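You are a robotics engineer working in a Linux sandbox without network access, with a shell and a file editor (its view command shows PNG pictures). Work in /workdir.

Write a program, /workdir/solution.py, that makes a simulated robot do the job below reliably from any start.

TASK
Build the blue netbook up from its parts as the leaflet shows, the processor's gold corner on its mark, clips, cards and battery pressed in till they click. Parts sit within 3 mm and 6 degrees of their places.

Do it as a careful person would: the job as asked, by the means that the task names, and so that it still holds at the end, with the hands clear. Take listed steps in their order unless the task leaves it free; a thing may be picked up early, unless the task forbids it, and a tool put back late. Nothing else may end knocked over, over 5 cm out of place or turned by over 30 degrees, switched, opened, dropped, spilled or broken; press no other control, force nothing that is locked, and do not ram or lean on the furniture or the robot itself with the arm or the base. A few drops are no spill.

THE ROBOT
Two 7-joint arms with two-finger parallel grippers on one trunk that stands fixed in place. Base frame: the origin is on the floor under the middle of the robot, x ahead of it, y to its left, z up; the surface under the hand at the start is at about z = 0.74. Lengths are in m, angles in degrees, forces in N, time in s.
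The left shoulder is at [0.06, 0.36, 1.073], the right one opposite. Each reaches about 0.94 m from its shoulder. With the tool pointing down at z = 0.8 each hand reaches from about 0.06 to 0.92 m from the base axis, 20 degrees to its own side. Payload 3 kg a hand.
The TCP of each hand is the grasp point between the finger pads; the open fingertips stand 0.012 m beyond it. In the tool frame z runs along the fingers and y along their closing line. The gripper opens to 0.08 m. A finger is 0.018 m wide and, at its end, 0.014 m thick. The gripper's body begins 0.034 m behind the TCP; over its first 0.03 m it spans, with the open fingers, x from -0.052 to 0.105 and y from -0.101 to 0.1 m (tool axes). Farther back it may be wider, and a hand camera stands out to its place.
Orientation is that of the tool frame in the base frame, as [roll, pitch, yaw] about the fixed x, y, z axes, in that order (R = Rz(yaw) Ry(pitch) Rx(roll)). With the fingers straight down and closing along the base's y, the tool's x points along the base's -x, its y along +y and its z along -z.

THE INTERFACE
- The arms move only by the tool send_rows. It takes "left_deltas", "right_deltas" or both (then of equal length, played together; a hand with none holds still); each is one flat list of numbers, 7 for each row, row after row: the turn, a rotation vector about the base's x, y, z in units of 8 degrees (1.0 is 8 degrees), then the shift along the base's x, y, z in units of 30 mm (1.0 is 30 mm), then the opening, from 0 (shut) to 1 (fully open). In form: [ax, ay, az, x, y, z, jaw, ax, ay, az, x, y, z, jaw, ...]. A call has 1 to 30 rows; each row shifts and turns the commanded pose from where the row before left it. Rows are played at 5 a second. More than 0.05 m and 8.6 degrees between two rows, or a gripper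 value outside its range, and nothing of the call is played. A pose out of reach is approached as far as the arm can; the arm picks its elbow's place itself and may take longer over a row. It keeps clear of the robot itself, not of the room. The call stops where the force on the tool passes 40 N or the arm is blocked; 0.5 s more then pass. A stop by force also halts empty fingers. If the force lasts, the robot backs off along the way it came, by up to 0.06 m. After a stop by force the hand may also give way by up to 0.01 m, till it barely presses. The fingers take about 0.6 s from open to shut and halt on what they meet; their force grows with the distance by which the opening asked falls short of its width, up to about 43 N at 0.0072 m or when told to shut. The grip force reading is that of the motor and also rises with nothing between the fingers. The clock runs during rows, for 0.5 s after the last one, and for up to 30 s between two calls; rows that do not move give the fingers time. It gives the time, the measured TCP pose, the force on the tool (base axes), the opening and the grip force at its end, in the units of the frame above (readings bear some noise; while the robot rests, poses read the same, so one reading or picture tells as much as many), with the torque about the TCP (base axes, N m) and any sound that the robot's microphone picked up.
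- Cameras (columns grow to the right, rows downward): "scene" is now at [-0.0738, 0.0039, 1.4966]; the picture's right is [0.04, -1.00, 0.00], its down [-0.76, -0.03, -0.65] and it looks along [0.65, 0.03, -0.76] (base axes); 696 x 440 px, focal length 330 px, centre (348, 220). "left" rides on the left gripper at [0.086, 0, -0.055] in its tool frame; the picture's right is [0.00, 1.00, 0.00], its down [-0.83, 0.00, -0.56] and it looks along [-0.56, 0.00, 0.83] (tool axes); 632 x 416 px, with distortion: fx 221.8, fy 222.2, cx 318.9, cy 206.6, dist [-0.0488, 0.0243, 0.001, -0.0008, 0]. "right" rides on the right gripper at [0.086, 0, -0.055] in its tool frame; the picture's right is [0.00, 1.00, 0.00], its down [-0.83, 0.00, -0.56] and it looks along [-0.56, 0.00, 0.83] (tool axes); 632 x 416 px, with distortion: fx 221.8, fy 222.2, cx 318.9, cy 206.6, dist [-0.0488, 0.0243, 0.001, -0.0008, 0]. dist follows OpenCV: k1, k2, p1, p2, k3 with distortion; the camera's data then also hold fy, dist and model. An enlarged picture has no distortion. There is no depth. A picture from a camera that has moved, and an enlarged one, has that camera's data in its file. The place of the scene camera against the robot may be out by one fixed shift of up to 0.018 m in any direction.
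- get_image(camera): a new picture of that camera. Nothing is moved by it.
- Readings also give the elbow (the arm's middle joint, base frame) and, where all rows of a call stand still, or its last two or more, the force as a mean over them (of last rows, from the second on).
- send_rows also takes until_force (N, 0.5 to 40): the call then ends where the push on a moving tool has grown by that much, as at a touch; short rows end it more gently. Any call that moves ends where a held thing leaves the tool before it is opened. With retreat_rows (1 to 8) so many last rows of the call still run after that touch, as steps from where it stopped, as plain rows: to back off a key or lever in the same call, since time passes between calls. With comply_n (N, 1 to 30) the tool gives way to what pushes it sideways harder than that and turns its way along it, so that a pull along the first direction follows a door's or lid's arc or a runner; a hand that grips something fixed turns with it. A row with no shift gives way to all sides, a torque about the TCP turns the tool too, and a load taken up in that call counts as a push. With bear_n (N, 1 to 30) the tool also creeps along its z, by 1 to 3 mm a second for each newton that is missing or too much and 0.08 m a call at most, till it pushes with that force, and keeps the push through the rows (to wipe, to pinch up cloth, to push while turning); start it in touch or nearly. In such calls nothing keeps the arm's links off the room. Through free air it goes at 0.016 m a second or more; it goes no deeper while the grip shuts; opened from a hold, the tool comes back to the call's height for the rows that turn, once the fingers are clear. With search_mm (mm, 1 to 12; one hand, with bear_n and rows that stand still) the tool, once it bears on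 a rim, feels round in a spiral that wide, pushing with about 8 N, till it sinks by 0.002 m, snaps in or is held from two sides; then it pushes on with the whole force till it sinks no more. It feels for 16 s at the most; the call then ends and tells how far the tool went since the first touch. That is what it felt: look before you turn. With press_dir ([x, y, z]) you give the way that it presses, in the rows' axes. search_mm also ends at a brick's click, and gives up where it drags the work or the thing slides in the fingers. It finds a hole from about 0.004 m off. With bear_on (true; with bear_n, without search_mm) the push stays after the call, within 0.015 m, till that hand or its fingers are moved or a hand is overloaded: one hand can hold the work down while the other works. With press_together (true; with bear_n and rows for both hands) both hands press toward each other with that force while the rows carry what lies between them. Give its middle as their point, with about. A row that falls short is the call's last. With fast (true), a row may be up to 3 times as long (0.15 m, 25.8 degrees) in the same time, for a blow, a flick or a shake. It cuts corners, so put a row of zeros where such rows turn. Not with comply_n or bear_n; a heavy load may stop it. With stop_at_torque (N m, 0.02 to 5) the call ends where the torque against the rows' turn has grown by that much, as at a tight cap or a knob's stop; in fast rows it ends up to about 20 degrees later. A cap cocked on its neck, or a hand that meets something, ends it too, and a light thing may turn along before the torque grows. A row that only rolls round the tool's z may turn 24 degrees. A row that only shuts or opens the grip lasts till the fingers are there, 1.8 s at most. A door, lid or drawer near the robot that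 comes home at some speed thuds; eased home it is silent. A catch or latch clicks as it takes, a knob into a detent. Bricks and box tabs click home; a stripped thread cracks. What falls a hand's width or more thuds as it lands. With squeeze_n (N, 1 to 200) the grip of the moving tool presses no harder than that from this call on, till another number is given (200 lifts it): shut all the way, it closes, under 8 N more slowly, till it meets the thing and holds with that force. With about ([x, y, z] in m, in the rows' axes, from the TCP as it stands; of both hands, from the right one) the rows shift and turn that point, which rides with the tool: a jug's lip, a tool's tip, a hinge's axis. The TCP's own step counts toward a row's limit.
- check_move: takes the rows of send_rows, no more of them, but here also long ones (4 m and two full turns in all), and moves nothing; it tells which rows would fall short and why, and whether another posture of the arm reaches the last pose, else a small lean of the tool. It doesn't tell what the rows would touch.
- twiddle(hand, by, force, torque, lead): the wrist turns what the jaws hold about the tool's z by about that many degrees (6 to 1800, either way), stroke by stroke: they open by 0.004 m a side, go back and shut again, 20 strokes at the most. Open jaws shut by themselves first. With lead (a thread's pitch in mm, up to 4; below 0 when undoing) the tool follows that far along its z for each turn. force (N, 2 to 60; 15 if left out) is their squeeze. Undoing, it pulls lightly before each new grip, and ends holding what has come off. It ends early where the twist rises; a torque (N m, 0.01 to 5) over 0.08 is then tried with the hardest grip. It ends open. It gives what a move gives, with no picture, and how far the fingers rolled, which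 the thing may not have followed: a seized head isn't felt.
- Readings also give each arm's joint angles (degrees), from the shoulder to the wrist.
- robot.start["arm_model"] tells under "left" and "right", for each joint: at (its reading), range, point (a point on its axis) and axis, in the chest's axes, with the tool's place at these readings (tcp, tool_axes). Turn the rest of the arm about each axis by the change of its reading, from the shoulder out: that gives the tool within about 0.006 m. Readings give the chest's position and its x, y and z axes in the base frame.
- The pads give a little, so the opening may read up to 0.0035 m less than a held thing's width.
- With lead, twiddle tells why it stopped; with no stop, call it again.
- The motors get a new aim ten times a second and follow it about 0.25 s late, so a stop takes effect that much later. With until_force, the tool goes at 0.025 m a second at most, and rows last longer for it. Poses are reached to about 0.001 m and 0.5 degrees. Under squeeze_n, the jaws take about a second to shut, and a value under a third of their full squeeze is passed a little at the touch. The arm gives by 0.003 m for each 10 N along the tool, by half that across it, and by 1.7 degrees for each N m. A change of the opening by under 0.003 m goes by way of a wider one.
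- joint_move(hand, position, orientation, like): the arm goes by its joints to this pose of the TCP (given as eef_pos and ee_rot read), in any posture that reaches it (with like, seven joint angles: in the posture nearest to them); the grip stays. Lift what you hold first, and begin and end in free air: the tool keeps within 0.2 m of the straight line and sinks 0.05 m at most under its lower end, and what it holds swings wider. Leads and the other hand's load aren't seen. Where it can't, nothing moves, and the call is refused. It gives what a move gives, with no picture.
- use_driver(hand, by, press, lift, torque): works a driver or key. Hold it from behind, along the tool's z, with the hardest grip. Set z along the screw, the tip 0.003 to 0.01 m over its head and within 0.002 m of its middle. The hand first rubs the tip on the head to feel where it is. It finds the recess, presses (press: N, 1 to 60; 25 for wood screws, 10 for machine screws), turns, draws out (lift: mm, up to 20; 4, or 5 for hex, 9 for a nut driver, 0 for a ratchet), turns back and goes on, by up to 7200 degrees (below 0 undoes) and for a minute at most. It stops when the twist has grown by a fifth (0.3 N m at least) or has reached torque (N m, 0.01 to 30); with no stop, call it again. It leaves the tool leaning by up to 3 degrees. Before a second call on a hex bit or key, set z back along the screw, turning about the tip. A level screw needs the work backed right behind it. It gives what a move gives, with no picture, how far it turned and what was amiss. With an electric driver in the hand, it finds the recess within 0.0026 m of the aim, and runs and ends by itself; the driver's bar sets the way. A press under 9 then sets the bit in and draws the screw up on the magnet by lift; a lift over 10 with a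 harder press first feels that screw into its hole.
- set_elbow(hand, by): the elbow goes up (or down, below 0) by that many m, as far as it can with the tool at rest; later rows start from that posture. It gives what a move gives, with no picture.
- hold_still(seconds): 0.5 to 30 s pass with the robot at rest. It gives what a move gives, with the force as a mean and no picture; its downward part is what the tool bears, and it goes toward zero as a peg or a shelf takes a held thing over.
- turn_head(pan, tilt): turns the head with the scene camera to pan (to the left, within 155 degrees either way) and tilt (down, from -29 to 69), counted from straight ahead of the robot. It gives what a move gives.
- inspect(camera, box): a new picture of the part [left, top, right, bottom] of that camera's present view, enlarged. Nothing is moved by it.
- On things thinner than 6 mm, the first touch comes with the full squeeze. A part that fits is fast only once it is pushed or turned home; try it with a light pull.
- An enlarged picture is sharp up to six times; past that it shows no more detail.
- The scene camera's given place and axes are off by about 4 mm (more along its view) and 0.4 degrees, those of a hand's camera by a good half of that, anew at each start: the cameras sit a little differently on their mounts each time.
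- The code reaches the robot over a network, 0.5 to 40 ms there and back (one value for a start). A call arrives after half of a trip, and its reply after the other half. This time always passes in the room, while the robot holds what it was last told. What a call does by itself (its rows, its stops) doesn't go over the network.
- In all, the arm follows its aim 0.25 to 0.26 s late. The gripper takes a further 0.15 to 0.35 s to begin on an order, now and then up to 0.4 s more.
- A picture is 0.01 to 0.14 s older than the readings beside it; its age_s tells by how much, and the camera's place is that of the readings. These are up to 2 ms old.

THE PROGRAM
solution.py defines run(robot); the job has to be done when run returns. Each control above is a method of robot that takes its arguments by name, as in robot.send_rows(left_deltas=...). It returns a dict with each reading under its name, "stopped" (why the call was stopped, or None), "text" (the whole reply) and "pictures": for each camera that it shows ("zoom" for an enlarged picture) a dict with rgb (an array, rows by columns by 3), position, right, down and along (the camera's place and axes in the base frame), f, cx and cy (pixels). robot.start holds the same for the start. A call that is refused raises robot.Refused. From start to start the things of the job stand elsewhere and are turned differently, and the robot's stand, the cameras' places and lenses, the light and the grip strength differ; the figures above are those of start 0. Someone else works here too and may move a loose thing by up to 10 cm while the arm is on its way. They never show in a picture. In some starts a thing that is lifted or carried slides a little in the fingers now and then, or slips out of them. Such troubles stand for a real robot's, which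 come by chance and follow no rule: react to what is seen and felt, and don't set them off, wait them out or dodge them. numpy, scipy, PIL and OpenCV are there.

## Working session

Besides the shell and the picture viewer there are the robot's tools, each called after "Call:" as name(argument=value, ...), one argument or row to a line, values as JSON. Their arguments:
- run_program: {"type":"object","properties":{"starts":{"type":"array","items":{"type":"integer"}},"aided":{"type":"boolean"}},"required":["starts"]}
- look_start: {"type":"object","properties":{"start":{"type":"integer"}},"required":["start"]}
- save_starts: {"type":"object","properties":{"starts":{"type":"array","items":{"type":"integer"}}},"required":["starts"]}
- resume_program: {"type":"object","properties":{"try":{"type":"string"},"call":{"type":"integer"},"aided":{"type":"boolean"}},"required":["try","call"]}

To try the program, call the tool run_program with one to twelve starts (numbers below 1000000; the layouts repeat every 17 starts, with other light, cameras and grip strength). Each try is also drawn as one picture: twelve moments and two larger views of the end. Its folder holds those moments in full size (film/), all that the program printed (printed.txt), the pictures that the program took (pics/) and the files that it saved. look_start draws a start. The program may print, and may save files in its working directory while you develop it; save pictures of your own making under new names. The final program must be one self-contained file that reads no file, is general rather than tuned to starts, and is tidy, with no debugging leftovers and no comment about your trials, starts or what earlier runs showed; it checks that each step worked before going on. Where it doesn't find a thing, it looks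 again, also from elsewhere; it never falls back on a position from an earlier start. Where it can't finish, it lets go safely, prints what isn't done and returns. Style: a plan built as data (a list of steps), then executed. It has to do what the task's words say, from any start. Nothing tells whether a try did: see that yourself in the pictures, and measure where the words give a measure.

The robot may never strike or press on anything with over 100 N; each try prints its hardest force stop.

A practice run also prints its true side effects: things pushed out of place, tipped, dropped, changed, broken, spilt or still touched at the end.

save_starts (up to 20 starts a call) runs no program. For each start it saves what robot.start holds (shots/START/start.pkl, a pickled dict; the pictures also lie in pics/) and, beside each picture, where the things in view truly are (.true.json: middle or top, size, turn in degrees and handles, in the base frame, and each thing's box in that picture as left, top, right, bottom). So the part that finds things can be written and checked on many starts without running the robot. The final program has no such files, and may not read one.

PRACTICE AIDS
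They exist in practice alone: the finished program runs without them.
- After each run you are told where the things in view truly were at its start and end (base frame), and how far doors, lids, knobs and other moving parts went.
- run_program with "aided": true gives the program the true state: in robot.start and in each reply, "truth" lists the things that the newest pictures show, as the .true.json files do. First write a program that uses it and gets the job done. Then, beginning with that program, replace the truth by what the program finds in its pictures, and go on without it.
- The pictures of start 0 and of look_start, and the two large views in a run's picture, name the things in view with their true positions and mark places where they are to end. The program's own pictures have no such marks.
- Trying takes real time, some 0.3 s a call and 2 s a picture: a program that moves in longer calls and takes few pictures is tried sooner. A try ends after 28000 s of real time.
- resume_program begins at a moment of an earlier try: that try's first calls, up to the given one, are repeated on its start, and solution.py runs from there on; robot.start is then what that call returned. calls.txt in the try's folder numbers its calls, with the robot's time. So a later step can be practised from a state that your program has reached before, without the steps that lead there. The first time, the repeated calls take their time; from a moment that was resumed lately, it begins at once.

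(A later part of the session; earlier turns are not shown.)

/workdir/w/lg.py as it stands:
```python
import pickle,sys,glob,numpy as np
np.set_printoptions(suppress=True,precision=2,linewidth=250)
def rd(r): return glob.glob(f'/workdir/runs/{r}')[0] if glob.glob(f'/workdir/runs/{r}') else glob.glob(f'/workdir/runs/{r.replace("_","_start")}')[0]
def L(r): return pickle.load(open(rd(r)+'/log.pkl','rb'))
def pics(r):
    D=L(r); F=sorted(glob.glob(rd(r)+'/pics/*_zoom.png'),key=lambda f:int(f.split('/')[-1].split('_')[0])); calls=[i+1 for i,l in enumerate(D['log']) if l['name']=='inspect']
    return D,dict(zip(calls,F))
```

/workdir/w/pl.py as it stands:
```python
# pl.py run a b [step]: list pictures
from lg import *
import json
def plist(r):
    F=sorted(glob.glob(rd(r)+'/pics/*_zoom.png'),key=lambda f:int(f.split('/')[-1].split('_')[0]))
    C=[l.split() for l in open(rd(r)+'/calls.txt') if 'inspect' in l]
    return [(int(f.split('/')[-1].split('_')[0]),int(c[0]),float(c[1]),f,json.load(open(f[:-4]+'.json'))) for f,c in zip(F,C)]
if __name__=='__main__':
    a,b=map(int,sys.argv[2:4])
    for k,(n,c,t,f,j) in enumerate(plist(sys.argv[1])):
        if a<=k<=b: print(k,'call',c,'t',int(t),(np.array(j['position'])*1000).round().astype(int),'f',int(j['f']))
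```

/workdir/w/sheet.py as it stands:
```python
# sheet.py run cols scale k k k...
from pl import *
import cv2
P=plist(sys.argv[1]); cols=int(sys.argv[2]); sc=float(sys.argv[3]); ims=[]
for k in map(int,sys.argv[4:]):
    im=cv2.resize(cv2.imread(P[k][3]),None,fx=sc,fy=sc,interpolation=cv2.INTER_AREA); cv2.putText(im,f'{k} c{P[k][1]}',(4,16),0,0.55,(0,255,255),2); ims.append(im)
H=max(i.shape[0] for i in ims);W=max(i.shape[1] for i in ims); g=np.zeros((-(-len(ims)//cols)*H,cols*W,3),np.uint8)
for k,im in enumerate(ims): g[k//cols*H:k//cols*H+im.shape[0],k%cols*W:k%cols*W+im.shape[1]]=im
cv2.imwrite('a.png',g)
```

View /workdir/runs/026_start48/film.png

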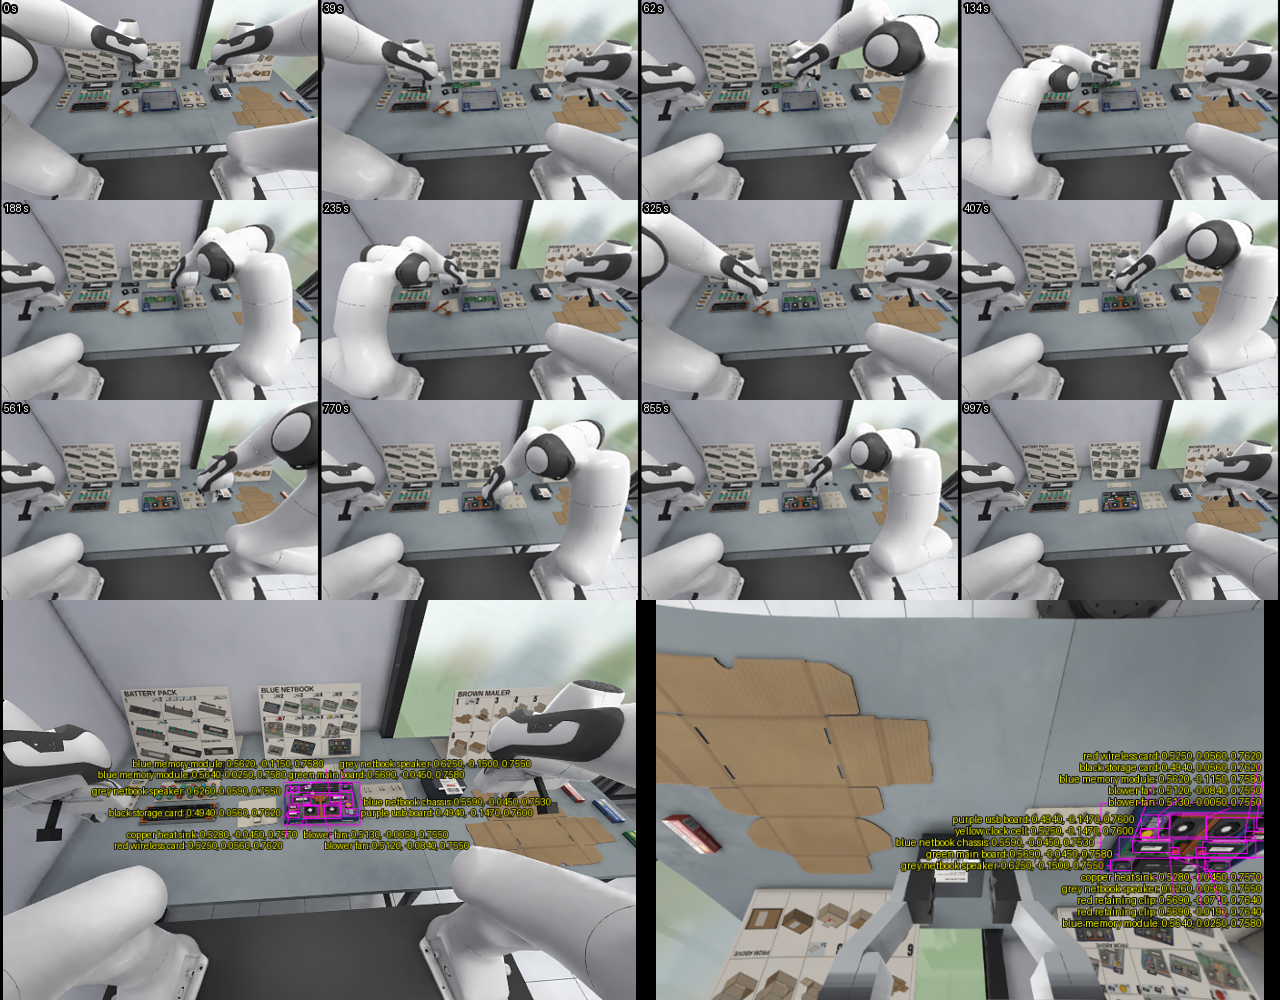

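```bash
cd /workdir; head -5 runs/026_start48/calls.txt; grep -n -i "stop\|force" runs/026_start48/calls.txt | grep -v until_force | head; awk '{print $3}' runs/026_start48/calls.txt | sort | uniq -c; cat src/c_arm.py
```

```text
1 2.1 s joint_move
2 3.5 s send_rows
3 4.5 s hold_still
4 4.5 s inspect
5 4.6 s inspect
    771 s


# ---------------------------------------------------------------- the arms

FINGERTIPS = rigid([0, 0, 12.3], np.diag([-1.0, 1, -1]))
# The boxes that the gripper's body and camera take up: x from, x to, half y, underside.
HAND_BODY = ((-36, 36, 107, 42), (0, 60, 50, 42), (-111, 0, 20, 48), (-95, 95, 95, 105))


class Setback(Exception):
    """Something went otherwise than planned."""


def finger_boxes(opening):
    return (-9.7, 9.7, opening / 2 + 14.5, 0), (-12, 12, opening / 2 + 28, 24)


def intrusion(hand, boxes, points):
    """How far a hand must rise for its boxes (x from, x to, half y, underside) to be over the table and the points."""
    corners = [(x, y, low) for *ends, half, low in boxes for x in ends for y in (-half, half)]
    up, rise = hand[2, :3] + 1e-9, TABLE - apply(hand, corners)[:, 2].min()
    x, y, z = (apply(inv(hand), points) / up).T
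    for *ends, half, low in boxes:
        (near, far), side = sorted(ends / up[0]), abs(half / up[1])
        leave = np.minimum(np.minimum(x - near, y + side), z - low / up[2])
        rise = leave[leave > np.maximum(x - far, y - side)].max(initial=rise)
    return rise


class Arm:
    """One arm. Its pose is that of the fingertips: z up along the fingers, y along their closing line.

    sounds: the list, shared by both arms, of the latches heard to take (snap) and to let go (pop).
    load: the part in the fingers. held: its pose in the hand. girth: the opening at which it was gripped.
    """

    def __init__(self, robot, side, sounds):
        self.robot, self.side, self.sounds, self.sign = robot, side, sounds, 1 if side == 'left' else -1
        self.shoulder = np.array([60, 360 * self.sign, 1073])
        self.load, self.held, self.girth = None, None, 0
        self.read(robot.start)
        self.lens = robot.start['pictures'][side]
        u, _, v = np.linalg.svd(np.stack([self.lens[axis] for axis in ('right', 'down', 'along')], 1))
        self.camera = inv(self.pose) @ rigid(np.array(self.lens['position']) * 1000, u @ v)
        self.mount, self.gain, self.opening, self.parked = np.eye(4), np.ones(3), 0, False

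    def read(self, reply):
        rotation = Rotation.from_euler('xyz', reply[self.side + '_ee_rot'], degrees=True).as_matrix()
        self.pose = rigid(np.array(reply[self.side + '_eef_pos']) * 1000, rotation) @ FINGERTIPS
        self.width = reply[self.side + '_width'] * 1000
        self.force = np.array(reply[self.side + '_contact_force'])
        self.elbow = np.array(reply[self.side + '_elbow']) * 1000
        self.sounds += re.findall('snap|pop', str(reply.get('heard')))
        self.steady = False
        if self.load:
            self.load.pose = self.pose @ self.held
            if self.width < max(self.girth - 4, self.girth / 2):
                fallen, self.load = self.load, None
                fallen.pose, fallen.astray = fallen.level(TABLE + 3), True
                raise Setback(f'the {fallen.name} slipped out of the fingers')

    def azimuth(self, point):
        return np.degrees(np.arctan2(point[1] - self.shoulder[1], point[0] - self.shoulder[0]))

    def roll(self, pose):
        """How far the wrist's last joint is from the middle of its range."""
        return wrap(yaw_of(pose) - self.azimuth(pose[:3, 3]) + 45 * self.sign)

    def strain(self, pose):
        """0 for a pose that is easily reached, more near the arm's limits, infinite beyond them."""
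        reach = (self.shoulder - pose[:3, 3]) @ pose[:3, :3] - [0, 0, 219]
        stretch, roll = np.hypot(norm(reach[:2]) - 88, reach[2]), abs(self.roll(pose))
        if stretch > 710 or roll > 152:
            return np.inf
        return max(0, stretch - 670) / 20 + max(0, roll - 130) / 20

    def line(self, start, goal, step=45):
        """Poses from start to goal, a row apart, that turn the way the wrist can."""
        yaws = [self.roll(p) + self.azimuth(p[:3, 3]) - 45 * self.sign for p in (start, goal)]
        a, b = (np.r_[p[:3, 3], turn_of(p[:3, :3] @ turn([0, 0, -yaw])), yaw] for p, yaw in zip((start, goal), yaws))
        count = int(np.ceil(max(norm((b - a)[:3]) / step, norm((b - a)[3:]) / 7.5, 1) - 1e-6))
        return [rigid(p[:3], turn(p[3:6]) @ turn([0, 0, p[6]])) for p in np.linspace(a, b, count + 1)[1:]]

    def send(self, path, **options):
        """Play a path from where the hand stands. Returns whether something in its way stopped it."""
        tools = [pose @ inv(FINGERTIPS) for pose in (self.pose, *path)]
        rows = [[*turn_of(b[:3, :3] @ a[:3, :3].T) / 8, *(b - a)[:3, 3] / 30, min(self.opening / 80, 1)]
                for a, b in zip(tools, tools[1:])]
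        for first in range(0, len(rows), 30):
            deltas = np.round(rows[first:first + 30], 6).ravel().tolist()
            reply = self.robot.send_rows(**{self.side + '_deltas': deltas}, **options)
            self.read(reply)
            if reply['stopped']:
                return 'left the tool' not in reply['stopped']
        return False

    def move(self, goal, step=45, **options):
        return self.send(self.line(self.pose, goal, step), **options)

    def misses(self, goal):
        miss = inv(goal) @ self.pose
        return norm(miss[:3, 3]) > 8 or norm(turn_of(miss[:3, :3])) > 3

    def square(self):
        """Bring the elbow back over the arm if it has swung out, since the joints' ranges run out there."""
        if abs((self.elbow - self.shoulder) @ turn([0, 0, self.azimuth(self.pose[:3, 3])])[:, 1]) > 110:
            self.read(self.robot.set_elbow(hand=self.side, by=0.2))

    def swing(self, goal):
        """Go through free air by the joints, and end with the elbow over the arm."""
        tool = goal @ inv(FINGERTIPS)
        like = [-self.sign * self.azimuth(goal[:3, 3]), 0, 0, 140, 0, 50, self.sign * self.roll(goal) - 45]
        self.read(self.robot.joint_move(
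            hand=self.side, position=(tool[:3, 3] / 1000).tolist(), like=[float(angle) for angle in like],
            orientation=Rotation.from_matrix(tool[:3, :3]).as_euler('xyz', degrees=True).tolist()))

    def lift(self, height, step=5):
        self.move(raised(self.pose, height), step)

    def lower(self, depth, force=3):
        """Go slowly straight down, till a touch at the farthest. Returns whether there was one."""
        return self.move(raised(self.pose, -max(1, round(depth))), 1, until_force=force)

    def settle(self, goal):
        """Correct the pose, in the whole millimetres and half degrees that the arm takes."""
        for _ in range(3):
            shift, spin = (goal - self.pose)[:3, 3], turn_of(goal[:3, :3] @ self.pose[:3, :3].T)
            shift, spin = np.rint(shift) * (np.abs(shift) > 0.55), np.rint(2 * spin) / 2 * (np.abs(spin) > 0.3)
            if not (shift[:2].any() or spin.any()):
                break
            self.move(rigid(self.pose[:3, 3] + shift, turn(spin) @ self.pose[:3, :3]), 5)
        if norm((goal - self.pose)[:3, 3]) > 2.5:
            raise Setback("the hand doesn't get there")

    def jaws(self, opening, **options):
        self.opening = opening
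        self.send([self.pose], **options)

    def release(self, opening=None):
        """Open just enough to leave what is held, and draw back."""
        self.load = None
        self.jaws(opening or self.width + 3.6)
        self.send(self.line(self.pose, raised(self.pose, 9), 3) + [raised(self.pose, 20), raised(self.pose, 35)])

    def picture(self, points=None, box=(0, 0, 632, 416)):
        """A view from the hand's camera, enlarged so that it just holds the points, or else to a box."""
        if not self.steady:
            self.read(self.robot.hold_still(seconds=0.5))
            self.steady = True
        if points is not None:
            size = np.array(self.lens['rgb'].shape[1::-1])
            local = apply(inv(self.pose @ self.camera @ self.mount), points)
            pixels = self.lens['f'] * local[:, :2] / np.maximum(local[:, 2:], 10) + [self.lens['cx'], self.lens['cy']]
            low, high = np.clip(pixels.min(0) - 8, 0, size), np.clip(pixels.max(0) + 8, 0, size)
            half = size / 2 * max(0.2, ((high - low) / size).max())
            middle = np.clip((low + high) / 2, half, size - half)
            box = np.r_[middle - half, middle + half]
        zoom = self.robot.inspect(camera=self.side, box=[int(v) for v in np.rint(box)])['pictures']['zoom']
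        fingers = [(FINGER, self.pose @ at(yaw=yaw) @ at(y=self.width / 2)) for yaw in (0, 180)]
        return View(zoom, self.pose @ self.camera, self.mount, self.gain, [(PALM, self.pose), *fingers])

    def stance(self, eye, yaw, pitch=0):
        """The hand's pose that puts its camera at eye."""
        return rigid(eye, turn([0, 0, yaw]) @ turn([0, pitch, 0])) @ at(*-self.camera[:3, 3])

    def facing(self, point, distance, yaw, slant, pitch=0):
        """The hand's pose from which the camera sees a point at that slant from the vertical."""
        yaw += self.azimuth(point)
        return self.stance(point + turn([0, 0, yaw]) @ turn([0, -slant, 0]) @ [0, 0, distance], yaw, pitch)
```

```bash
cd /workdir; cat src/g_build.py
```

```text
# ---------------------------------------------------------------- building

TRIES = 20  # how often a step may look and act

# The tries at a seat: how far to aim aside, and how far the part may have slid in the fingers by then.
FEELERS = ((0, 0.25), (0, 2), (1.3, 0.25), (-1.3, 0.25), (0, 0.25))


def nearest_seat(thing, seat):
    """The seat, in that turn of it which the part fits and is closest to."""
    yaw, turns = yaw_of(inv(seat) @ thing.pose), KINDS[thing.name].turns
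    return seat @ at(yaw=yaw if turns == ROUND else round(yaw * turns / 360) * 360 / turns)


class Builder(Planner):
    """Takes the parts and puts them in."""

    def clicked(self, mark):
        """Whether a latch has taken since that many sounds had been heard, and has not let go again."""
        return self.sounds[mark:][-1:] == ['snap']

    def bear_down(self, arm, mark, strokes):
        """Press in so many short strokes, or till there is a click."""
        for _ in range(strokes):
            if not self.clicked(mark):
                arm.lower(3, 5)
                note(' press', arm.pose[2, 3], arm.force, self.sounds[-1:], len(self.sounds))

    def take(self, thing, hold, views):
        """Grip a part and lift it."""
        arm, width, others = hold.arm, hold.grip[4], self.bodies(thing)
        arm.opening = width + hold.gap
        self.travel(arm, raised(thing.pose @ hold.hand, 30))
        close = arm.picture(thing.near(arm.pose[:3, 3], 8))
        thing.pose = fit(thing.shape, thing.pose, [*views, close], doubt(thing.name, 1, 1, 1, 1), others)[0]
        note(' three', six(thing.pose) - [0, 0, TABLE, 0, 0, 0])
        for level in (TABLE, TABLE + TRAY) if tilt_of(thing.pose) < 20 else ():
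            if np.abs(thing.corners()[::2, 2] - level).max() < 1.8:
                thing.pose = at(*thing.pose[:2, 3], level - thing.shape.low[2], yaw_of(thing.pose))
        before = thing.pose  # dev
        thing.pose, share = fit(thing.shape, thing.pose, [close], doubt(thing.name, 0.8, FIXED, FIXED, 0.5), others)
        note(' close', share, six(inv(before) @ thing.pose)[[0, 1, 5]], thing.pose[2, 3] - TABLE)
        if share < 0.35:
            raise Setback(f'the {thing.name} has moved')
        grasp = thing.pose @ hold.hand
        if not arm.move(raised(grasp, hold.lift + 9), 5, until_force=8):
            arm.settle(raised(grasp, hold.lift + 9))
            for _ in range(2):
                gap = arm.pose[2, 3] - grasp[2, 3]
                if gap <= 0.7 or arm.lower(gap):
                    break
        if arm.pose[2, 3] < grasp[2, 3] + hold.lift + 3.5:
            arm.jaws(0, squeeze_n=20)
        note(' grip', arm.width - width, six(inv(grasp) @ arm.pose), arm.force)
        thing.handled = True
        if not max(width - 3.5, 1) < arm.width < width + 1.5:
            thing.failed.update([hold.grip, (hold.grip, arm)])
            arm.release(max(arm.width + 4, width + hold.gap))
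            raise Setback(f"the {thing.name} wasn't gripped")
        miss = inv(arm.pose) @ grasp
        arm.held = twist([miss[0, 3], 0, miss[2, 3], 0, turn_of(miss[:3, :3])[1], 0]) @ inv(hold.hand)
        arm.load, arm.girth, hold.lift = thing, arm.width, max(0, -miss[2, 3])
        arm.lift(15)

    def aim(self, arm, base, gripped, slide):
        """Measure where the base is, and how the part sits in the fingers. slide: how far it may have slid across."""
        thing = arm.load
        views = [arm.picture(self.chassis.corners()), arm.picture(thing.near(arm.pose[:3, 3], 10))]
        pose = arm.pose @ gripped
        for spread in ((slide, 0.3, 2, 0.4, 4, 0.6), (slide / 2, 0.2, 0.7, 0.3, 1.5, 0.4)):
            spread = np.multiply(spread, doubt(thing.name, 1, 1, 1, 1))
            pose, share = fit(thing.shape, pose, views, spread, self.bodies(thing), levelled(arm.pose))
        note('  in hand', share, six(inv(levelled(arm.pose)) @ pose @ inv(gripped) @ inv(arm.pose) @ levelled(arm.pose)))
        if share > 0.4:
            thing.pose, arm.held = pose, inv(arm.pose) @ pose
        return self.follow(base, views)

    def put(self, move, step, base):
        """Lower the held part into its seat, feeling about if it lands on the rim, and let go."""
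        arm, thing, gripped = move.pick.arm, move.pick.arm.load, move.pick.arm.held
        place, drop = at(*step.seat) @ move.place.hand @ inv(move.pick.hand), max(0, move.place.lift - move.pick.lift)
        hover, perches, mark = max(step.rim, drop) + 4, KINDS[thing.name].perches, len(self.sounds)

        def goal(height):
            return raised(base.pose @ place @ inv(arm.held), height)

        self.travel(arm, goal(25))
        if not self.aim(arm, base, gripped, 0.25):
            self.find_chassis()
            if not np.isfinite(self.judge(thing, goal(0))(arm, goal(drop), 0)[0]):
                raise Setback('the seat is out of reach now')
            self.travel(arm, goal(25))
            self.aim(arm, base, gripped, 0.25)
        for offset, slide in FEELERS:
            arm.move(goal(hover), 5)
            if not self.aim(arm, base, gripped, slide):
                raise Setback('the chassis has moved')
            arm.settle(goal(hover) @ at(offset))
            height = hover
            for force in (3, 5, 5):
                arm.lower(height - drop + (2.5 if drop < 1 else 0), force)
                before, height = height, arm.pose[2, 3] - goal(0)[2, 3]
                note('  lower', drop, six(inv(goal(0)) @ arm.pose), arm.force, self.sounds[-1:], len(self.sounds))
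                if height < drop + 1 or height > before - 0.5:
                    break
            entered = height < max(step.rim - 1.5, drop + 1.3)
            if perches:
                self.bear_down(arm, mark, 4 if entered else 0)
            if self.clicked(mark) or (entered and not perches):
                arm.release()
                thing.pose = base.pose @ place
                return
        thing.failed[move.pick.grip] += 1
        if perches:
            arm.lift(15)
            raise Setback(f"the {thing.name} doesn't click")
        arm.release()

    def set_down(self, arm, spot):
        self.travel(arm, raised(spot @ inv(arm.held), 14))
        arm.lower(18)
        arm.release()

    def push(self, thing, hold, goal, press):
        """Put the shut fingertips on a part, slide it to a goal, and press it there so many times or till it clicks.

        Returns how high its top stands over where it would be at the goal.
        """
        arm, mark = hold.arm, len(self.sounds)
        arm.opening = 0
        self.travel(arm, raised(thing.pose @ hold.hand, 7))
        arm.settle(raised(thing.pose @ hold.hand, 7))
        arm.lower(12)
        note(' touch', six(inv(goal @ hold.hand) @ arm.pose), arm.force, self.sounds[-1:], len(self.sounds))
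        shift = at(*goal[:2, 3], 0, yaw_of(goal)) @ inv(at(*thing.pose[:2, 3], 0, yaw_of(thing.pose)))
        if not self.clicked(mark) and norm(apply(shift, thing.middle) - thing.middle) > 1.2:
            arm.send([arm.pose] * 5 + arm.line(arm.pose, shift @ arm.pose, 1 if press else 3),
                     bear_n=4, press_dir=[0, 0, -1])
            thing.pose = shift @ thing.pose
            note(' slid', six(inv(goal @ hold.hand) @ arm.pose), arm.force, self.sounds[-1:], len(self.sounds))
        self.bear_down(arm, mark, press)
        height = (arm.pose - goal @ hold.hand)[2, 3] + max(0, arm.force[2]) * 0.3
        arm.lift(30, 10)
        return height

    def transfer(self, thing, move, spot, views):
        """Carry a part to a spot on the table."""
        note(' relay', thing.name, move.pick.arm.side, move.cost, move.pick.grip, tilt_of(move.pick.hand), six(spot))
        self.take(thing, move.pick, views)
        self.set_down(move.pick.arm, spot @ move.place.hand @ inv(move.pick.hand))
        thing.failed.clear()

    def free(self, thing, views):
        """For a part that can't be carried as it lies: right it, slide it, or take away what hinders that."""
        righting = (tilt_of(thing.pose) > 8 or self.chassis.covers(thing.middle)) and self.righting(thing)
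        if righting:
            hold, pose = righting
            note(' righting', hold.arm.side, hold.grip, hold.gap, hold.lift, tilt_of(thing.pose @ hold.hand), tilt_of(pose @ hold.hand), six(pose))
            self.take(thing, hold, views)
            self.set_down(hold.arm, pose)
            thing.pose, thing.astray = thing.level(TABLE + 3), True
            return thing.failed.clear()
        thing.failed.clear()
        slide = self.drag(thing)
        other = not slide and not self.picks(thing, thing.pose) and self.hindrance(thing)
        if other:
            views, picks = self.examine(other, self.chassis), self.picks(other, other.pose)
            _, move, spot = self.relay(other, picks, picks, np.array([400, other.middle[1] / 2]))
            if move:
                return self.transfer(other, move, spot, views)
        note(' drag' if slide else ' nudge')
        slide = slide or (thing.handled and self.nudge(thing))
        if slide:
            note(' slide', slide[0].arm.side, tilt_of(thing.pose @ slide[0].hand), (slide[1] - thing.pose)[:3, 3])
            return self.push(thing, *slide, 0)
        self.survey()
        raise Setback(f"the {thing.name} can't be got at")

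    def carry(self, thing, step, base, views):
        """Bring a part to its seat, or else to where that can be done from."""
        picks = self.picks(thing, thing.pose) if tilt_of(thing.pose) < 60 else {}
        picks = {key: hold for key, hold in picks.items() if thing.failed[hold.grip] < 2}
        places = self.places(thing, base.pose @ at(*step.seat))
        if not places:
            raise Setback(f"the seat of the {thing.name} can't be reached")
        move, first = best_move(picks, places), None
        if picks and (not move or move.cost > min(hold.cost for hold in places.values()) + 6):
            cost, first, spot = self.relay(thing, picks, places, (thing.middle + self.chassis.middle) / 2)
        if first and (not move or cost + 2 < move.cost):
            self.transfer(thing, first, spot, views)
        elif move:
            note(' move', move.pick.arm.side, move.cost, move.pick.grip, tilt_of(move.pick.hand), move.pick.lift, move.place.lift)
            self.take(thing, move.pick, views)
            self.put(move, step, base)
        else:
            self.free(thing, views)

    def unload(self):
        """Lay what the hand still holds on bare table."""
        arm, thing = self.active, self.active.load
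        if thing:
            turns = KINDS[thing.name].turns
            for spot, k in product(islice(self.spots(thing, thing.middle), 60), range(turns)):
                spot = spot @ at(yaw=360 * k / turns)
                if sum(self.judge(thing, spot)(arm, spot @ inv(arm.held), arm.width + 4)) < 7:
                    return self.set_down(arm, spot)
            arm.lower(arm.pose[2, 3] - TABLE)
            arm.release()

    def advance(self, step, pushes, mark):
        """Look at the step's part and do what it needs next. Returns whether it is in.

        pushes: how often each part has been pushed since it was put. mark: the number of sounds before the step.
        """
        self.unload()
        if not any(thing.name == step.part and not thing.built_in for thing in self.things):
            self.survey(self.chassis and step.part)
        base = next(thing for thing in self.things if thing.name == step.base)
        loose = [thing for thing in self.things if thing.name == step.part and not thing.built_in]
        if not loose:
            raise Setback(f'no {step.part} is seen')
        thing = min(loose, key=lambda thing: norm(thing.pose[:3, 3] - apply(base.pose, step.seat)))
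        views, top = self.examine(thing, base), at(*KINDS[step.part].top)
        seat = nearest_seat(thing, base.pose @ at(*step.seat))
        miss = inv(seat @ top) @ thing.pose @ top
        aside, over, askew = norm(miss[:2, 3]), miss[2, 3], norm(turn_of(miss[:3, :3]))
        done = self.clicked(mark) and aside < 3 if step.click else aside < 1.5 and over < 1 and askew < 3
        if aside < 20:  # dev
            note(' seat', step.part, six(miss), done)
        if not done:
            hold = aside < 6 and askew < 15 and pushes[thing] < 2 and self.touch(thing, seat)
            if hold:
                pushes[thing] += 1
                height = self.push(thing, hold, seat, 2 if step.click else 1)
                done = not step.click and aside < 2 and askew < 5 and height < 1.3
            else:
                pushes[thing] = 0
                self.carry(thing, step, base, views)
        if done:
            thing.pose, thing.built_in = nearest_seat(thing, base.pose @ at(*step.seat)), True
        return done

    def attempt(self, action, *arguments):
        """Do something that may meet a setback, and say so if it does. A fit with too little to go on is one too."""
        try:
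            return action(*arguments)
        except (Setback, ValueError, self.active.robot.Refused) as setback:
            print(f'Setback: {setback}.')
            note('SETBACK', setback)
            return None

    def perform(self, step):
        """Go on with a step till it is done. Returns whether it is."""
        pushes, mark = Counter(), len(self.sounds)
        note('STEP', step.part, step.seat)
        return any(self.attempt(self.advance, step, pushes, mark) for _ in range(TRIES))

    def press(self, thing):
        """Press a built-in part down where it is."""
        self.examine(thing, self.chassis)
        hold = self.touch(thing, thing.pose)
        if hold:
            self.push(thing, hold, thing.pose, 2)

    def secure(self):
        """If a latch has let go since its step, press the parts that click once more. Returns whether all hold."""
        names = {step.part for step in PLAN if step.click}
        parts = [thing for thing in self.things if thing.built_in and thing.name in names]

        def holding():
            return self.sounds.count('snap') - self.sounds.count('pop') >= len(parts)

        for thing in reversed(parts):
            if not holding():
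                self.attempt(self.press, thing)
        return holding()


def run(robot):
    builder = Builder(robot)
    undone = [f'the {step.part} is not in' for step in dropwhile(builder.perform, PLAN)]
    builder.attempt(builder.unload)
    if not builder.secure():
        undone.append('a part has come out of its latch')
    for arm in builder.arms:
        builder.attempt(builder.park, arm)
    print(f'Not done: {", ".join(undone)}.' if undone else 'All the parts are in.')
```

```bash
cd /workdir; awk '{$1="";$2="";$3="";print}' runs/026_start48/calls.txt | sort | uniq -c; cd w; python3 pl.py 026_48 60 150
```

```text
    146    hold_still
    228    inspect
     14    joint_move
    381    send_rows
      2    set_elbow
60 call 194 t 266 [464 -28 912] f 283
61 call 197 t 273 [613 182 905] f 665
62 call 200 t 277 [649 301 902] f 671
63 call 204 t 282 [632 308 842] f 791
64 call 215 t 297 [604  -6 846] f 216
65 call 216 t 297 [604  -6 846] f 620
66 call 219 t 299 [604  -6 833] f 216
67 call 220 t 299 [604  -6 833] f 621
68 call 228 t 309 [585  25 910] f 588
69 call 229 t 309 [585  25 910] f 291
70 call 232 t 314 [460  46 913] f 559
71 call 233 t 314 [460  46 913] f 262
72 call 236 t 321 [408 164 938] f 471
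73 call 239 t 325 [472 299 937] f 365
74 call 242 t 330 [443 173 852] f 339
75 call 251 t 346 [588 -46 850] f 216
76 call 252 t 346 [588 -46 850] f 228
77 call 255 t 349 [589 -45 837] f 216
78 call 256 t 349 [589 -45 837] f 228
79 call 262 t 358 [617  -9 943] f 397
80 call 263 t 358 [617  -9 943] f 324
81 call 266 t 362 [466  21 947] f 364
82 call 267 t 362 [466  21 947] f 291
83 call 273 t 374 [ 695 -244  883] f 1085
84 call 276 t 379 [ 618 -159  881] f 1050
85 call 280 t 382 [ 597 -176  836] f 1095
86 call 289 t 394 [ 570 -157  851] f 216
87 call 290 t 394 [ 570 -157  851] f 1088
88 call 293 t 397 [ 571 -154  837] f 216
89 call 294 t 397 [ 571 -154  837] f 1087
90 call 302 t 408 [ 625 -110  903] f 911
91 call 303 t 408 [ 625 -110  903] f 272
92 call 306 t 412 [ 516 -110  900] f 901
93 call 307 t 412 [ 516 -110  900] f 268
94 call 310 t 417 [ 489 -490  883] f 917
95 call 318 t 428 [ 557 -374  882] f 981
96 call 323 t 434 [ 466 -437  880] f 1094
97 call 327 t 445 [ 548 -493  871] f 1095
98 call 331 t 450 [ 490 -486  882] f 892
99 call 336 t 456 [ 504 -376  882] f 948
100 call 340 t 469 [ 531 -484  876] f 1093
101 call 348 t 481 [604 -53 890] f 216
102 call 349 t 481 [604 -53 890] f 1011
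103 call 352 t 484 [602 -50 876] f 216
104 call 353 t 484 [602 -50 876] f 999
105 call 361 t 494 [627 -54 903] f 1019
106 call 362 t 494 [627 -54 903] f 252
107 call 365 t 498 [518 -61 900] f 1087
108 call 366 t 498 [518 -61 900] f 240
109 call 369 t 502 [ 477 -325  912] f 586
110 call 372 t 506 [ 436 -206  910] f 601
111 call 376 t 511 [ 497 -158  837] f 688
112 call 385 t 525 [ 566 -206  837] f 218
113 call 386 t 525 [ 566 -206  837] f 664
114 call 389 t 528 [ 566 -206  819] f 216
115 call 390 t 528 [ 566 -206  819] f 660
116 call 396 t 537 [ 624 -163  915] f 594
117 call 397 t 537 [ 624 -163  915] f 269
118 call 400 t 542 [ 500 -154  916] f 630
119 call 401 t 542 [ 500 -154  916] f 277
120 call 409 t 553 [506 -65 916] f 594
121 call 410 t 553 [506 -65 916] f 276
122 call 413 t 558 [ 540 -187  919] f 581
123 call 414 t 558 [ 540 -187  919] f 265
124 call 417 t 562 [ 515 -422  910] f 614
125 call 420 t 567 [ 425 -332  911] f 812
126 call 424 t 571 [ 500 -266  859] f 632
127 call 434 t 586 [565 -54 859] f 216
128 call 435 t 586 [565 -54 859] f 527
129 call 438 t 589 [564 -53 842] f 216
130 call 439 t 589 [564 -53 842] f 527
131 call 447 t 600 [629 -17 917] f 614
132 call 448 t 600 [629 -17 917] f 283
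133 call 451 t 604 [503 -20 916] f 616
134 call 452 t 604 [503 -20 916] f 271
135 call 461 t 616 [505  77 918] f 606
136 call 462 t 616 [505  77 918] f 270
137 call 465 t 621 [540 -49 917] f 582
138 call 466 t 621 [540 -49 917] f 289
139 call 469 t 626 [ 557 -406  899] f 920
140 call 472 t 630 [ 492 -313  901] f 822
141 call 476 t 635 [ 556 -249  847] f 1089
142 call 485 t 649 [529 -30 852] f 216
143 call 486 t 649 [529 -30 852] f 931
144 call 489 t 652 [525 -28 835] f 216
145 call 490 t 652 [525 -28 835] f 931
146 call 497 t 662 [584  16 909] f 762
147 call 498 t 662 [584  16 909] f 256
148 call 501 t 666 [466  14 908] f 766
149 call 502 t 666 [466  14 908] f 299
150 call 510 t 678 [470 102 909] f 749
```

```bash
cd /workdir; cat src/e_bench.py
```

```text
# ---------------------------------------------------------------- the bench

FIXED = 0.02  # the spread of a coordinate that is known
STANDPOINTS = ((0, 0), (40, 110), (-30, -120), (-70, 30))  # where one survey after another looks from
UPSETS = (0, 180, 75, -75)  # how far about its length a part that has fallen may be turned over


@dataclass(eq=False)
class Thing:
    """A part or the chassis.

    merit: how well it showed when it was found. astray: its place is only a guess.
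    handled: it has been in the fingers. failed: how often each grip on it has come to nothing.
    """
    name: str
    pose: np.ndarray
    built_in: bool = False
    merit: float = 0
    astray: bool = False
    handled: bool = False
    failed: Counter = field(default_factory=Counter)

    @property
    def shape(self):
        return SHAPES[self.name]

    @property
    def middle(self):
        return apply(self.pose, self.shape.middle)

    @property
    def may_tumble(self):
        return self.handled and self.shape.radius < 45

    def corners(self, margin=0):
        low, high = self.shape.low - [margin, margin, 0], self.shape.high + [margin, margin, 0]
        return apply(self.pose, list(product(*zip(low, high))))

    def level(self, height):
        """Its pose if it lay face up, in the same heading, with its middle at that height."""
        heading = np.degrees(np.arctan2(self.pose[1, 0], self.pose[0, 0]))
        return at(*self.middle[:2], height, heading) @ at(*-self.shape.middle)

    def near(self, point, margin):
        """The corners of as much of it as lies near a point."""
        local, centre = apply(inv(self.pose), self.corners(margin)), apply(inv(self.pose), point)
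        return apply(self.pose, np.clip(local, centre - 75, centre + 75))

    def covers(self, points, margin=0):
        local = apply(inv(self.pose), points)[..., :2]
        return ((local > self.shape.low[:2] - margin) & (local < self.shape.high[:2] + margin)).all(-1)


def doubt(name, shift, rise, tilt, yaw):
    """The spread of a part's pose; a round part's yaw is of no account."""
    return np.array([shift, shift, rise, tilt, tilt, FIXED if KINDS[name].turns == ROUND else yaw])


def spun(shape, pose, spin):
    """A pose turned about the shape's middle, by a rotation vector in the shape's axes."""
    return pose @ at(*shape.middle) @ twist([0, 0, 0, *spin]) @ at(*-shape.middle)


def recognise(name, shape, pose, views, spread, others=()):
    """Fit a part in each of the turns in which it looks much the same, and keep the best."""
    twins = KINDS[name].twins
    fits = [fit(shape, spun(shape, pose, (0, 0, 360 * k / twins)), views, spread, others) for k in range(twins)]
    return max(fits, key=itemgetter(1))


def tumbles(thing, views, others):
    """Fits of a part as it might lie askew or on edge."""
    name, shape, level = thing.name, thing.shape, thing.level(thing.middle[2])
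    tilts = (35, 70) if KINDS[name].turns == ROUND else (35, 70, 110)
    for tilt, way, yaw in product(tilts, range(0, 360, 60), (0, 180)[:KINDS[name].twins]):
        pose = spun(shape, spun(shape, level, tilt * turn([0, 0, way])[:, 0]), (0, 0, yaw))
        pose = fit(shape, pose, views, doubt(name, 4, 4, 14, 8), others)[0]
        yield fit(shape, pose, views, doubt(name, 1, 1, 5, 3), others)


def detect(name, shape, views, centre, half, count, backdrop=(), upset=0):
    """The likeliest finds of a sort of part, the best first.

    With a backdrop, it may lie askew on that. upset: how far it is turned over from lying flat.
    """
    kind, scale = KINDS[name], float(np.clip(shape.radius / 18, 1.5, 5))
    turns, lie = 1 if upset % 180 else kind.turns, twist([0, 0, 0, upset, 0, 0])
    lie = raised(lie, shape.low[2] - apply(lie, shape.points)[:, 2].min())
    yaws = [0] if turns == ROUND else np.arange(0, 360 / turns, 12 if shape.radius < 50 else 5)
    spread = doubt(name, scale + 1, 1, FIXED, 5 if shape.radius < 50 else 2.5)
    if name in ('main board', 'heat sink'):
        spread[2:5] = 4, 4, 2
    if backdrop:
        spread = doubt(name, scale + 2, 7, min(12, 500 / shape.radius), spread[5])
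    for view in views:
        view.backdrop = backdrop
    found, outline = [], joined([(shape, lie)]) if upset else shape
    for rest in (0, TRAY, 2 * TRAY) if backdrop else (kind.rest,):
        for pose, score in candidates(outline, views, TABLE + rest, centre, half, scale, yaws, count):
            middle = apply(pose, outline.middle)
            showing = [view for view in views if view.holds(view.project(middle))]
            showing.sort(key=lambda view: view.pixel_size(middle) + 0.003 * norm(view.project(middle) - [316, 207]))
            if showing:
                pose, share = recognise(name, shape, pose @ lie, showing[:2], spread)
                if backdrop and share > 0.25:
                    pose, share = max((pose, share), fit(shape, pose, showing[:2], spread), key=itemgetter(1))
                if share > 0.4:
                    gain = evidence(shape, pose, showing[:2], backdrop) if backdrop else 0
                    found.append(Thing(name, pose, merit=score + share + gain))
                    found[-1].score = score  # dev
    return sorted(found, key=attrgetter('merit'), reverse=True)


class Bench:
    """What lies on the table, and how to get about over it and look at it.

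    cloud: points on whatever else stands there. marks: the places that aren't bare.
    hull: the room that a hand is given in free air; it grows if the hand meets something.
    """

    def __init__(self, robot):
        self.sounds = []
        self.arms = [Arm(robot, side, self.sounds) for side in ('left', 'right')]
        self.active, self.chassis, self.things, self.mistaken = self.arms[0], None, [], []
        self.cloud, self.marks, self.standpoints = np.zeros((0, 3)), np.zeros((0, 3)), cycle(STANDPOINTS)
        self.hull = np.array(HAND_BODY) + [-5, 5, 5, 0]

    def bodies(self, but=None):
        return [(thing.shape, thing.pose) for thing in self.things if thing is not but]

    def obstacles(self, but=None, over=0):
        points = [apply(pose, shape.surface) for shape, pose in self.bodies(but)]
        return np.vstack([self.cloud[self.cloud[:, 2] > TABLE + over], *points])

    def park(self, arm):
        if not arm.parked:
            if arm.pose[2, 3] < 920 or arm.pose[0, 3] > 620:
                self.cross(arm, at(520, 260 * arm.sign, 930))
            arm.swing(at(330, 500 * arm.sign, 990))
            arm.parked = True

    def travel(self, arm, goal):
        """Bring a hand to a pose, with the other arm out of its way."""
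        self.park(self.arms[arm is self.arms[0]])
        if arm.parked:
            arm.swing(at(520, 260 * arm.sign, 930))
        self.active, arm.parked = arm, False
        self.cross(arm, goal)

    def cross(self, arm, goal):
        """Go up, across and down to a pose, by the lowest way that is clear."""
        boxes, level = [*self.hull, (-15, 15, max(arm.opening, arm.width) / 2 + 25, -15)], TABLE + 45
        if arm.load:
            low, high = (f(apply(inv(arm.pose), arm.load.corners(8)), 0) for f in (np.min, np.max))
            boxes.append((low[0], high[0], max(-low[1], high[1]), low[2] - 10))
            level += max(0, arm.pose[2, 3] - arm.load.corners()[:, 2].min())
        points, best = self.obstacles(arm.load)[::3], (np.inf, None, None)
        for lift in range(0, 200, 25):
            ends = [raised(pose, max(0, level + lift - pose[2, 3])) for pose in (arm.pose, goal)]
            for stops in (ends, [ends[0], at(-100) @ ends[0], at(-100) @ ends[1], ends[1]]):
                path = [pose for a, b in zip(stops, stops[1:]) for pose in arm.line(a, b, 30 if arm.load else 45)]
                if stops is ends or all(np.isfinite(arm.strain(pose)) for pose in stops[1:-1]):
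                    worst = max(0, *(intrusion(pose, boxes, points) for pose in path))
                    if worst + lift / 20 < best[0]:
                        best = worst + lift / 20, ends[0], path
            if best[0] <= (lift + 25) / 20:
                break
        _, above, path = best
        legs = [arm.line(arm.pose, above, 25)] if above[2, 3] > arm.pose[2, 3] + 2 else []
        legs += [path] + ([arm.line(path[-1], goal, 20)] if path[-1][2, 3] > goal[2, 3] + 2 else [])
        for leg in legs:
            if arm.send(leg):
                self.hull += [-8, 8, 8, 0]
                arm.move(at(-60, 0, 30) @ arm.pose, 15)
                raise Setback('the hand met something on its way')
            arm.square()
            if arm.misses(leg[-1]) and (arm.move(leg[-1], 10) or arm.misses(leg[-1])):
                raise Setback("the hand doesn't get there")

    def arm_for(self, thing):
        """The arm to look at a thing with."""
        busy = self.active.load or thing.middle[1] * self.active.sign > -100
        return self.active if busy else self.arms[self.active is self.arms[0]]

    def hides(self, eye, point):
        """Whether something tall stands between an eye and a point."""
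        line, tall = np.linspace(point, eye, 30), self.cloud[self.cloud[:, 2] > point[2] + 25]
        return ((norm(tall[:, None, :2] - line[:, :2], axis=2) < 8) & (tall[:, 2:] > line[:, 2])).any(1).sum() > 3

    def standpoints_round(self, arm, point, distance, slant):
        """Two poses from which the camera sees a point from either side, if there are such."""
        points, here = self.obstacles(arm.load), np.clip(arm.roll(arm.pose) - 45 * arm.sign, -60, 60)
        angles = (55, slant, 0), (35, 35, 0), (35, 35, -20), (22, 45, -30)
        for choosy, farther, centre, (yaw, lean, pitch) in product(
                (True, False), (1, 1.25, 1.6), (here, 0, 60, -60, 120, -120), angles):
            poses = [arm.facing(point, distance * farther, centre + side * yaw, lean, pitch) for side in (-1, 1)]
            if all(np.isfinite(arm.strain(pose)) and intrusion(pose, self.hull, points) < -10
                   and not (choosy and self.hides((pose @ arm.camera)[:3, 3], point)) for pose in poses):
                return sorted(poses, key=lambda pose: abs(arm.roll(pose) - arm.roll(arm.pose)))
        return []

    def overlook(self, arm, shift):
        """Pictures of one side of the table: pairs of whole ones, and enlarged ones."""
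        pairs, details = [], []
        arm.opening = 0
        for x, pitch in ((450, 14), (640, 3)):
            self.travel(arm, arm.stance((x + shift[0], (230 + shift[1]) * arm.sign, 1100), 0, pitch))
            first = arm.picture()
            details += [arm.picture(box=(left, 40, left + 320, 250)) for left in (20, 296)]
            arm.move(at(35, -35 * arm.sign) @ arm.pose)
            pairs.append((first, arm.picture()))
        return pairs, details

    def skyline(self, arm):
        """The upper parts of the tall things at the back of one side of the table."""
        self.travel(arm, arm.stance((540, 280 * arm.sign, 1100), 0, -45))
        first = arm.picture()
        arm.move(at(0, -50 * arm.sign) @ arm.pose)
        points = relief(first, arm.picture(), (1150, 280 * arm.sign, 900), (-1, 0, 0))
        return points[points[:, 2] > TABLE + 70]

    def tune(self, arm, pairs, details):
        """Take the table's colour for the camera's white balance, and the chassis for how it is mounted."""
        pixels = pairs[0][0].project(level_grid(range(330, 800, 10), range(-400, 400, 10), TABLE))
        balance = GROUND / np.median(pairs[0][0].sample(pixels)[pairs[0][0].holds(pixels)], 0)
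        arm.gain, views = arm.gain * balance, [*details, *pairs[0], *pairs[1]]
        for view in views:
            view.rgb *= balance
        found = detect('chassis', SHAPES['chassis'], details, (600, 0), (260, 300), 4)
        if not found:
            raise Setback("the chassis isn't seen")
        chassis, shots = found[0], [pair[0] for pair in pairs]
        for yaw, distance, slant, pitch in ((60, 240, 22, 0), (-30, 260, 25, 20), (-120, 240, 22, 0), (0, 150, 38, 0)):
            self.travel(arm, arm.facing(chassis.middle, distance, yaw * arm.sign, slant, pitch))
            shots.append(arm.picture(chassis.corners(5)))
        arm.mount, chassis.pose, miss = calibrate(shots, raised(chassis.pose, TABLE - chassis.pose[2, 3]))
        note('tuned', arm.side, miss, six(arm.mount), six(chassis.pose))
        if miss > 1:
            raise Setback("the camera couldn't be set against the chassis")
        for view in views:
            view.pose = view.given @ arm.mount
        return Thing('chassis', chassis.pose, built_in=True)

    def survey(self, lost=None):
        """Find the loose parts and what else stands on the table, each time from other standpoints.

        lost: a sort of part that may lie anyhow, and on anything.
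        """
        if self.chassis:
            self.find_chassis()
        pairs, views, cloud, shift, chassis = [], [], [], next(self.standpoints), self.chassis
        for arm in self.arms:
            wide, details = self.overlook(arm, shift)
            chassis = self.chassis or self.tune(arm, wide, details)
            cloud.append(self.skyline(arm))
            cloud += [relief(a, b, (*a.pose[:2, 3] + [250, 0], TABLE), (0, 0, 1)) for a, b in wide]
            pairs, views = pairs + wide, views + details
        found = [thing for thing in self.things if not thing.built_in]
        self.chassis, self.things = chassis, [thing for thing in self.things if thing.built_in] or [chassis]
        wanted = Counter(step.part for step in PLAN) - Counter(thing.name for thing in self.things)
        fallen = {thing.name for thing in self.mistaken if thing.may_tumble} & {lost}
        for name, upset in [*product(wanted, [0]), *product(fallen, [180])]:
            found += detect(name, SHAPES[name], views, (640, 0), (330, 540), wanted[name] + 3,
                            self.bodies() if name == lost else (), upset)
        for thing in sorted(found, key=self.credit, reverse=True):
            if wanted[thing.name] and not self.among(thing, self.things):
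                wanted[thing.name] -= 1
                thing.handled |= thing.name in fallen
                self.things.append(thing)
                note('  seen', thing.name, thing.merit, six(thing.pose).round())
        cloud, marks = np.vstack(cloud), clutter([view for pair in pairs for view in pair])
        cloud = cloud[cloud[:, 2] > TABLE + 18]
        for thing in self.things:
            cloud = cloud[~thing.covers(cloud, 10) | (cloud[:, 2] > TABLE + 60)]
            marks = marks if KINDS[thing.name].rest else marks[~thing.covers(marks, 14)]
        cells, counts = np.unique(np.rint(cloud / 5), axis=0, return_counts=True)
        self.cloud, self.marks = cells[counts > 2] * 5, marks

    @staticmethod
    def among(thing, others):
        """Whether a find is one of those things over again."""
        return any(norm((thing.middle - other.middle)[:2]) < (12 if other.name == thing.name else 8)
                   and (other.name == thing.name or not other.built_in) for other in others)

    def credit(self, find):
        return find.merit - 0.6 * self.among(find, self.mistaken)

    def seek(self, thing, shape):
        """Look round the place where a thing was. Returns its pose, or None."""
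        arm, views, centre = self.arm_for(thing), [], thing.middle
        for pose in self.standpoints_round(arm, centre, 270 + shape.radius / 2, 16):
            self.travel(arm, pose)
            views.append(arm.picture(centre + np.array(list(product((-1, 1), (-1, 1), [0]))) * (110 + shape.radius)))
        others, finds = [other for other in self.things if other is not thing], []
        backdrop = () if thing is self.chassis else self.bodies(thing)
        for upset in UPSETS if thing.may_tumble else (0,):
            if views and all(self.credit(find) < 2 for find in finds):
                found = detect(thing.name, shape, views, centre[:2], (135, 135), 3, backdrop, upset)
                finds += [find for find in found if not self.among(find, others)]
        for find in sorted(finds, key=self.credit, reverse=True)[:2]:  # dev
            note('  seek', thing.name, find.merit, six(find.pose).round())
        return max(finds, key=self.credit).pose if finds else None

    def shift_chassis(self, pose):
        shift = pose @ inv(self.chassis.pose)
        for thing in self.things:
            if thing.built_in:
                thing.pose = shift @ thing.pose

    def find_chassis(self):
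        """Find the chassis anew, with what is in it by now."""
        whole = joined((thing.shape, inv(self.chassis.pose) @ thing.pose) for thing in self.things if thing.built_in)
        pose = self.seek(self.chassis, whole)
        if pose is None:
            raise Setback("the chassis isn't seen")
        self.shift_chassis(at(*pose[:2, 3], TABLE, yaw_of(pose)))

    def follow(self, base, views):
        """Bring the place of the chassis up to date, and then that of a base in it. Returns whether it is seen."""
        before = base.pose  # dev
        pose, share = fit(self.chassis.shape, self.chassis.pose, views, doubt('chassis', 2.5, FIXED, FIXED, 0.8),
                          self.bodies(self.chassis))
        if share > 0.45:
            self.shift_chassis(pose)
            if base is not self.chassis:
                base.pose = fit(base.shape, base.pose, views, doubt(base.name, 0.3, FIXED, FIXED, 0.15),
                                self.bodies(base))[0]
        note('  follow', share, six(inv(before) @ base.pose)[[0, 1, 5]])
        return share > 0.45

    def measure(self, thing, views):
        """Fit a part to views of it, as it was thought to lie or else anyhow. Returns whether they bear it out."""
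        name, shape, others = thing.name, thing.shape, self.bodies(thing)
        spread = doubt(name, 2.5, 2, min(5, 200 / shape.radius), min(4, 200 / shape.radius))

        def worth(fitted):
            return fitted[1] + evidence(shape, fitted[0], views, others) - min(tilt_of(fitted[0]), 60) / 400

        best = recognise(name, shape, thing.pose, views, spread, others)
        pose, share = best  # dev
        note(' examine', name, share, six(pose) - [0, 0, TABLE, 0, 0, 0], tilt_of(pose), evidence(shape, pose, views, others))
        if thing.may_tumble:
            overturned = spun(shape, best[0], (180, 0, 0))
            best = max(best, recognise(name, shape, overturned, views, spread, others), key=worth)
            if best[1] < 0.55 or (thing.astray and worth(best) < 1.1):
                askew = max(tumbles(thing, views, others), key=worth)[0]
                best = max(best, recognise(name, shape, askew, views, doubt(name, 1, 1, 2, 2), others), key=worth)
            if best[1] != share:  # dev
                note(' tumbled', best[1], six(best[0]) - [0, 0, TABLE, 0, 0, 0], tilt_of(best[0]), worth(best))
        pose, share = best
        if share < 0.5 or (tilt_of(pose) > 40 and worth(best) < 0.75):
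            return False
        alike = KINDS[name].turns == ROUND and tilt_of(pose) > 90  # a plain disc is the same either way up
        thing.pose = spun(shape, pose, (180, 0, 0)) if alike else pose
        return True

    def examine(self, thing, base):
        """Measure a part from two sides, and look round if it isn't where it was. Returns the views."""
        for _ in range(3):
            last, pose = thing.pose, self.seek(thing, thing.shape) if thing.astray else thing.pose
            if pose is None:
                break
            thing.pose = pose
            arm, inside, views, wide = self.arm_for(thing), self.chassis.covers(thing.middle), [], []
            for pose in self.standpoints_round(arm, thing.middle, 150 + 0.7 * thing.shape.radius, 26):
                self.travel(arm, pose)
                views.append(arm.picture(thing.corners(15)))
                wide += [arm.picture(self.chassis.corners())] if inside else []
            if wide and not self.follow(base, views + wide):
                before = self.chassis.pose
                self.find_chassis()
                thing.pose = self.chassis.pose @ inv(before) @ thing.pose
                continue
            if views and self.measure(thing, views):
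                thing.astray = False
                return views
            if thing.astray:
                self.mistaken.append(Thing(thing.name, thing.pose))
            thing.pose, thing.astray = last, True
        self.things.remove(thing)
        self.mistaken.append(thing)
        raise Setback(f"the {thing.name} isn't where it was")
```

```bash
cd /workdir; sed -n 305,345p runs/026_start48/calls.txt; cd w; python3 sheet.py 026_48 3 0.7 94 95 96 97 98 99 100
```

```text
305 412.9 s hold_still
306 412.9 s inspect
307 412.9 s inspect
308 416.1 s send_rows
309 417.1 s hold_still
310 417.1 s inspect
311 417.9 s send_rows
312 421.4 s send_rows
313 422.6 s send_rows
314 424.1 s send_rows
315 426.1 s send_rows
316 427.1 s send_rows
317 428.1 s hold_still
318 428.1 s inspect
319 428.9 s send_rows
320 432.4 s send_rows
321 433.3 s send_rows
322 434.4 s hold_still
323 434.4 s inspect
324 443.9 s send_rows
325 444.6 s send_rows
326 445.6 s hold_still
327 445.6 s inspect
328 446.6 s send_rows
329 449.0 s send_rows
330 450.0 s hold_still
331 450.0 s inspect
332 450.8 s send_rows
333 454.4 s send_rows
334 455.4 s send_rows
335 456.4 s hold_still
336 456.4 s inspect
337 467.6 s send_rows
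338 468.3 s send_rows
339 469.3 s hold_still
340 469.4 s inspect
341 471.1 s send_rows
342 473.6 s send_rows
343 474.8 s send_rows
344 475.9 s send_rows
345 476.8 s send_rows
```

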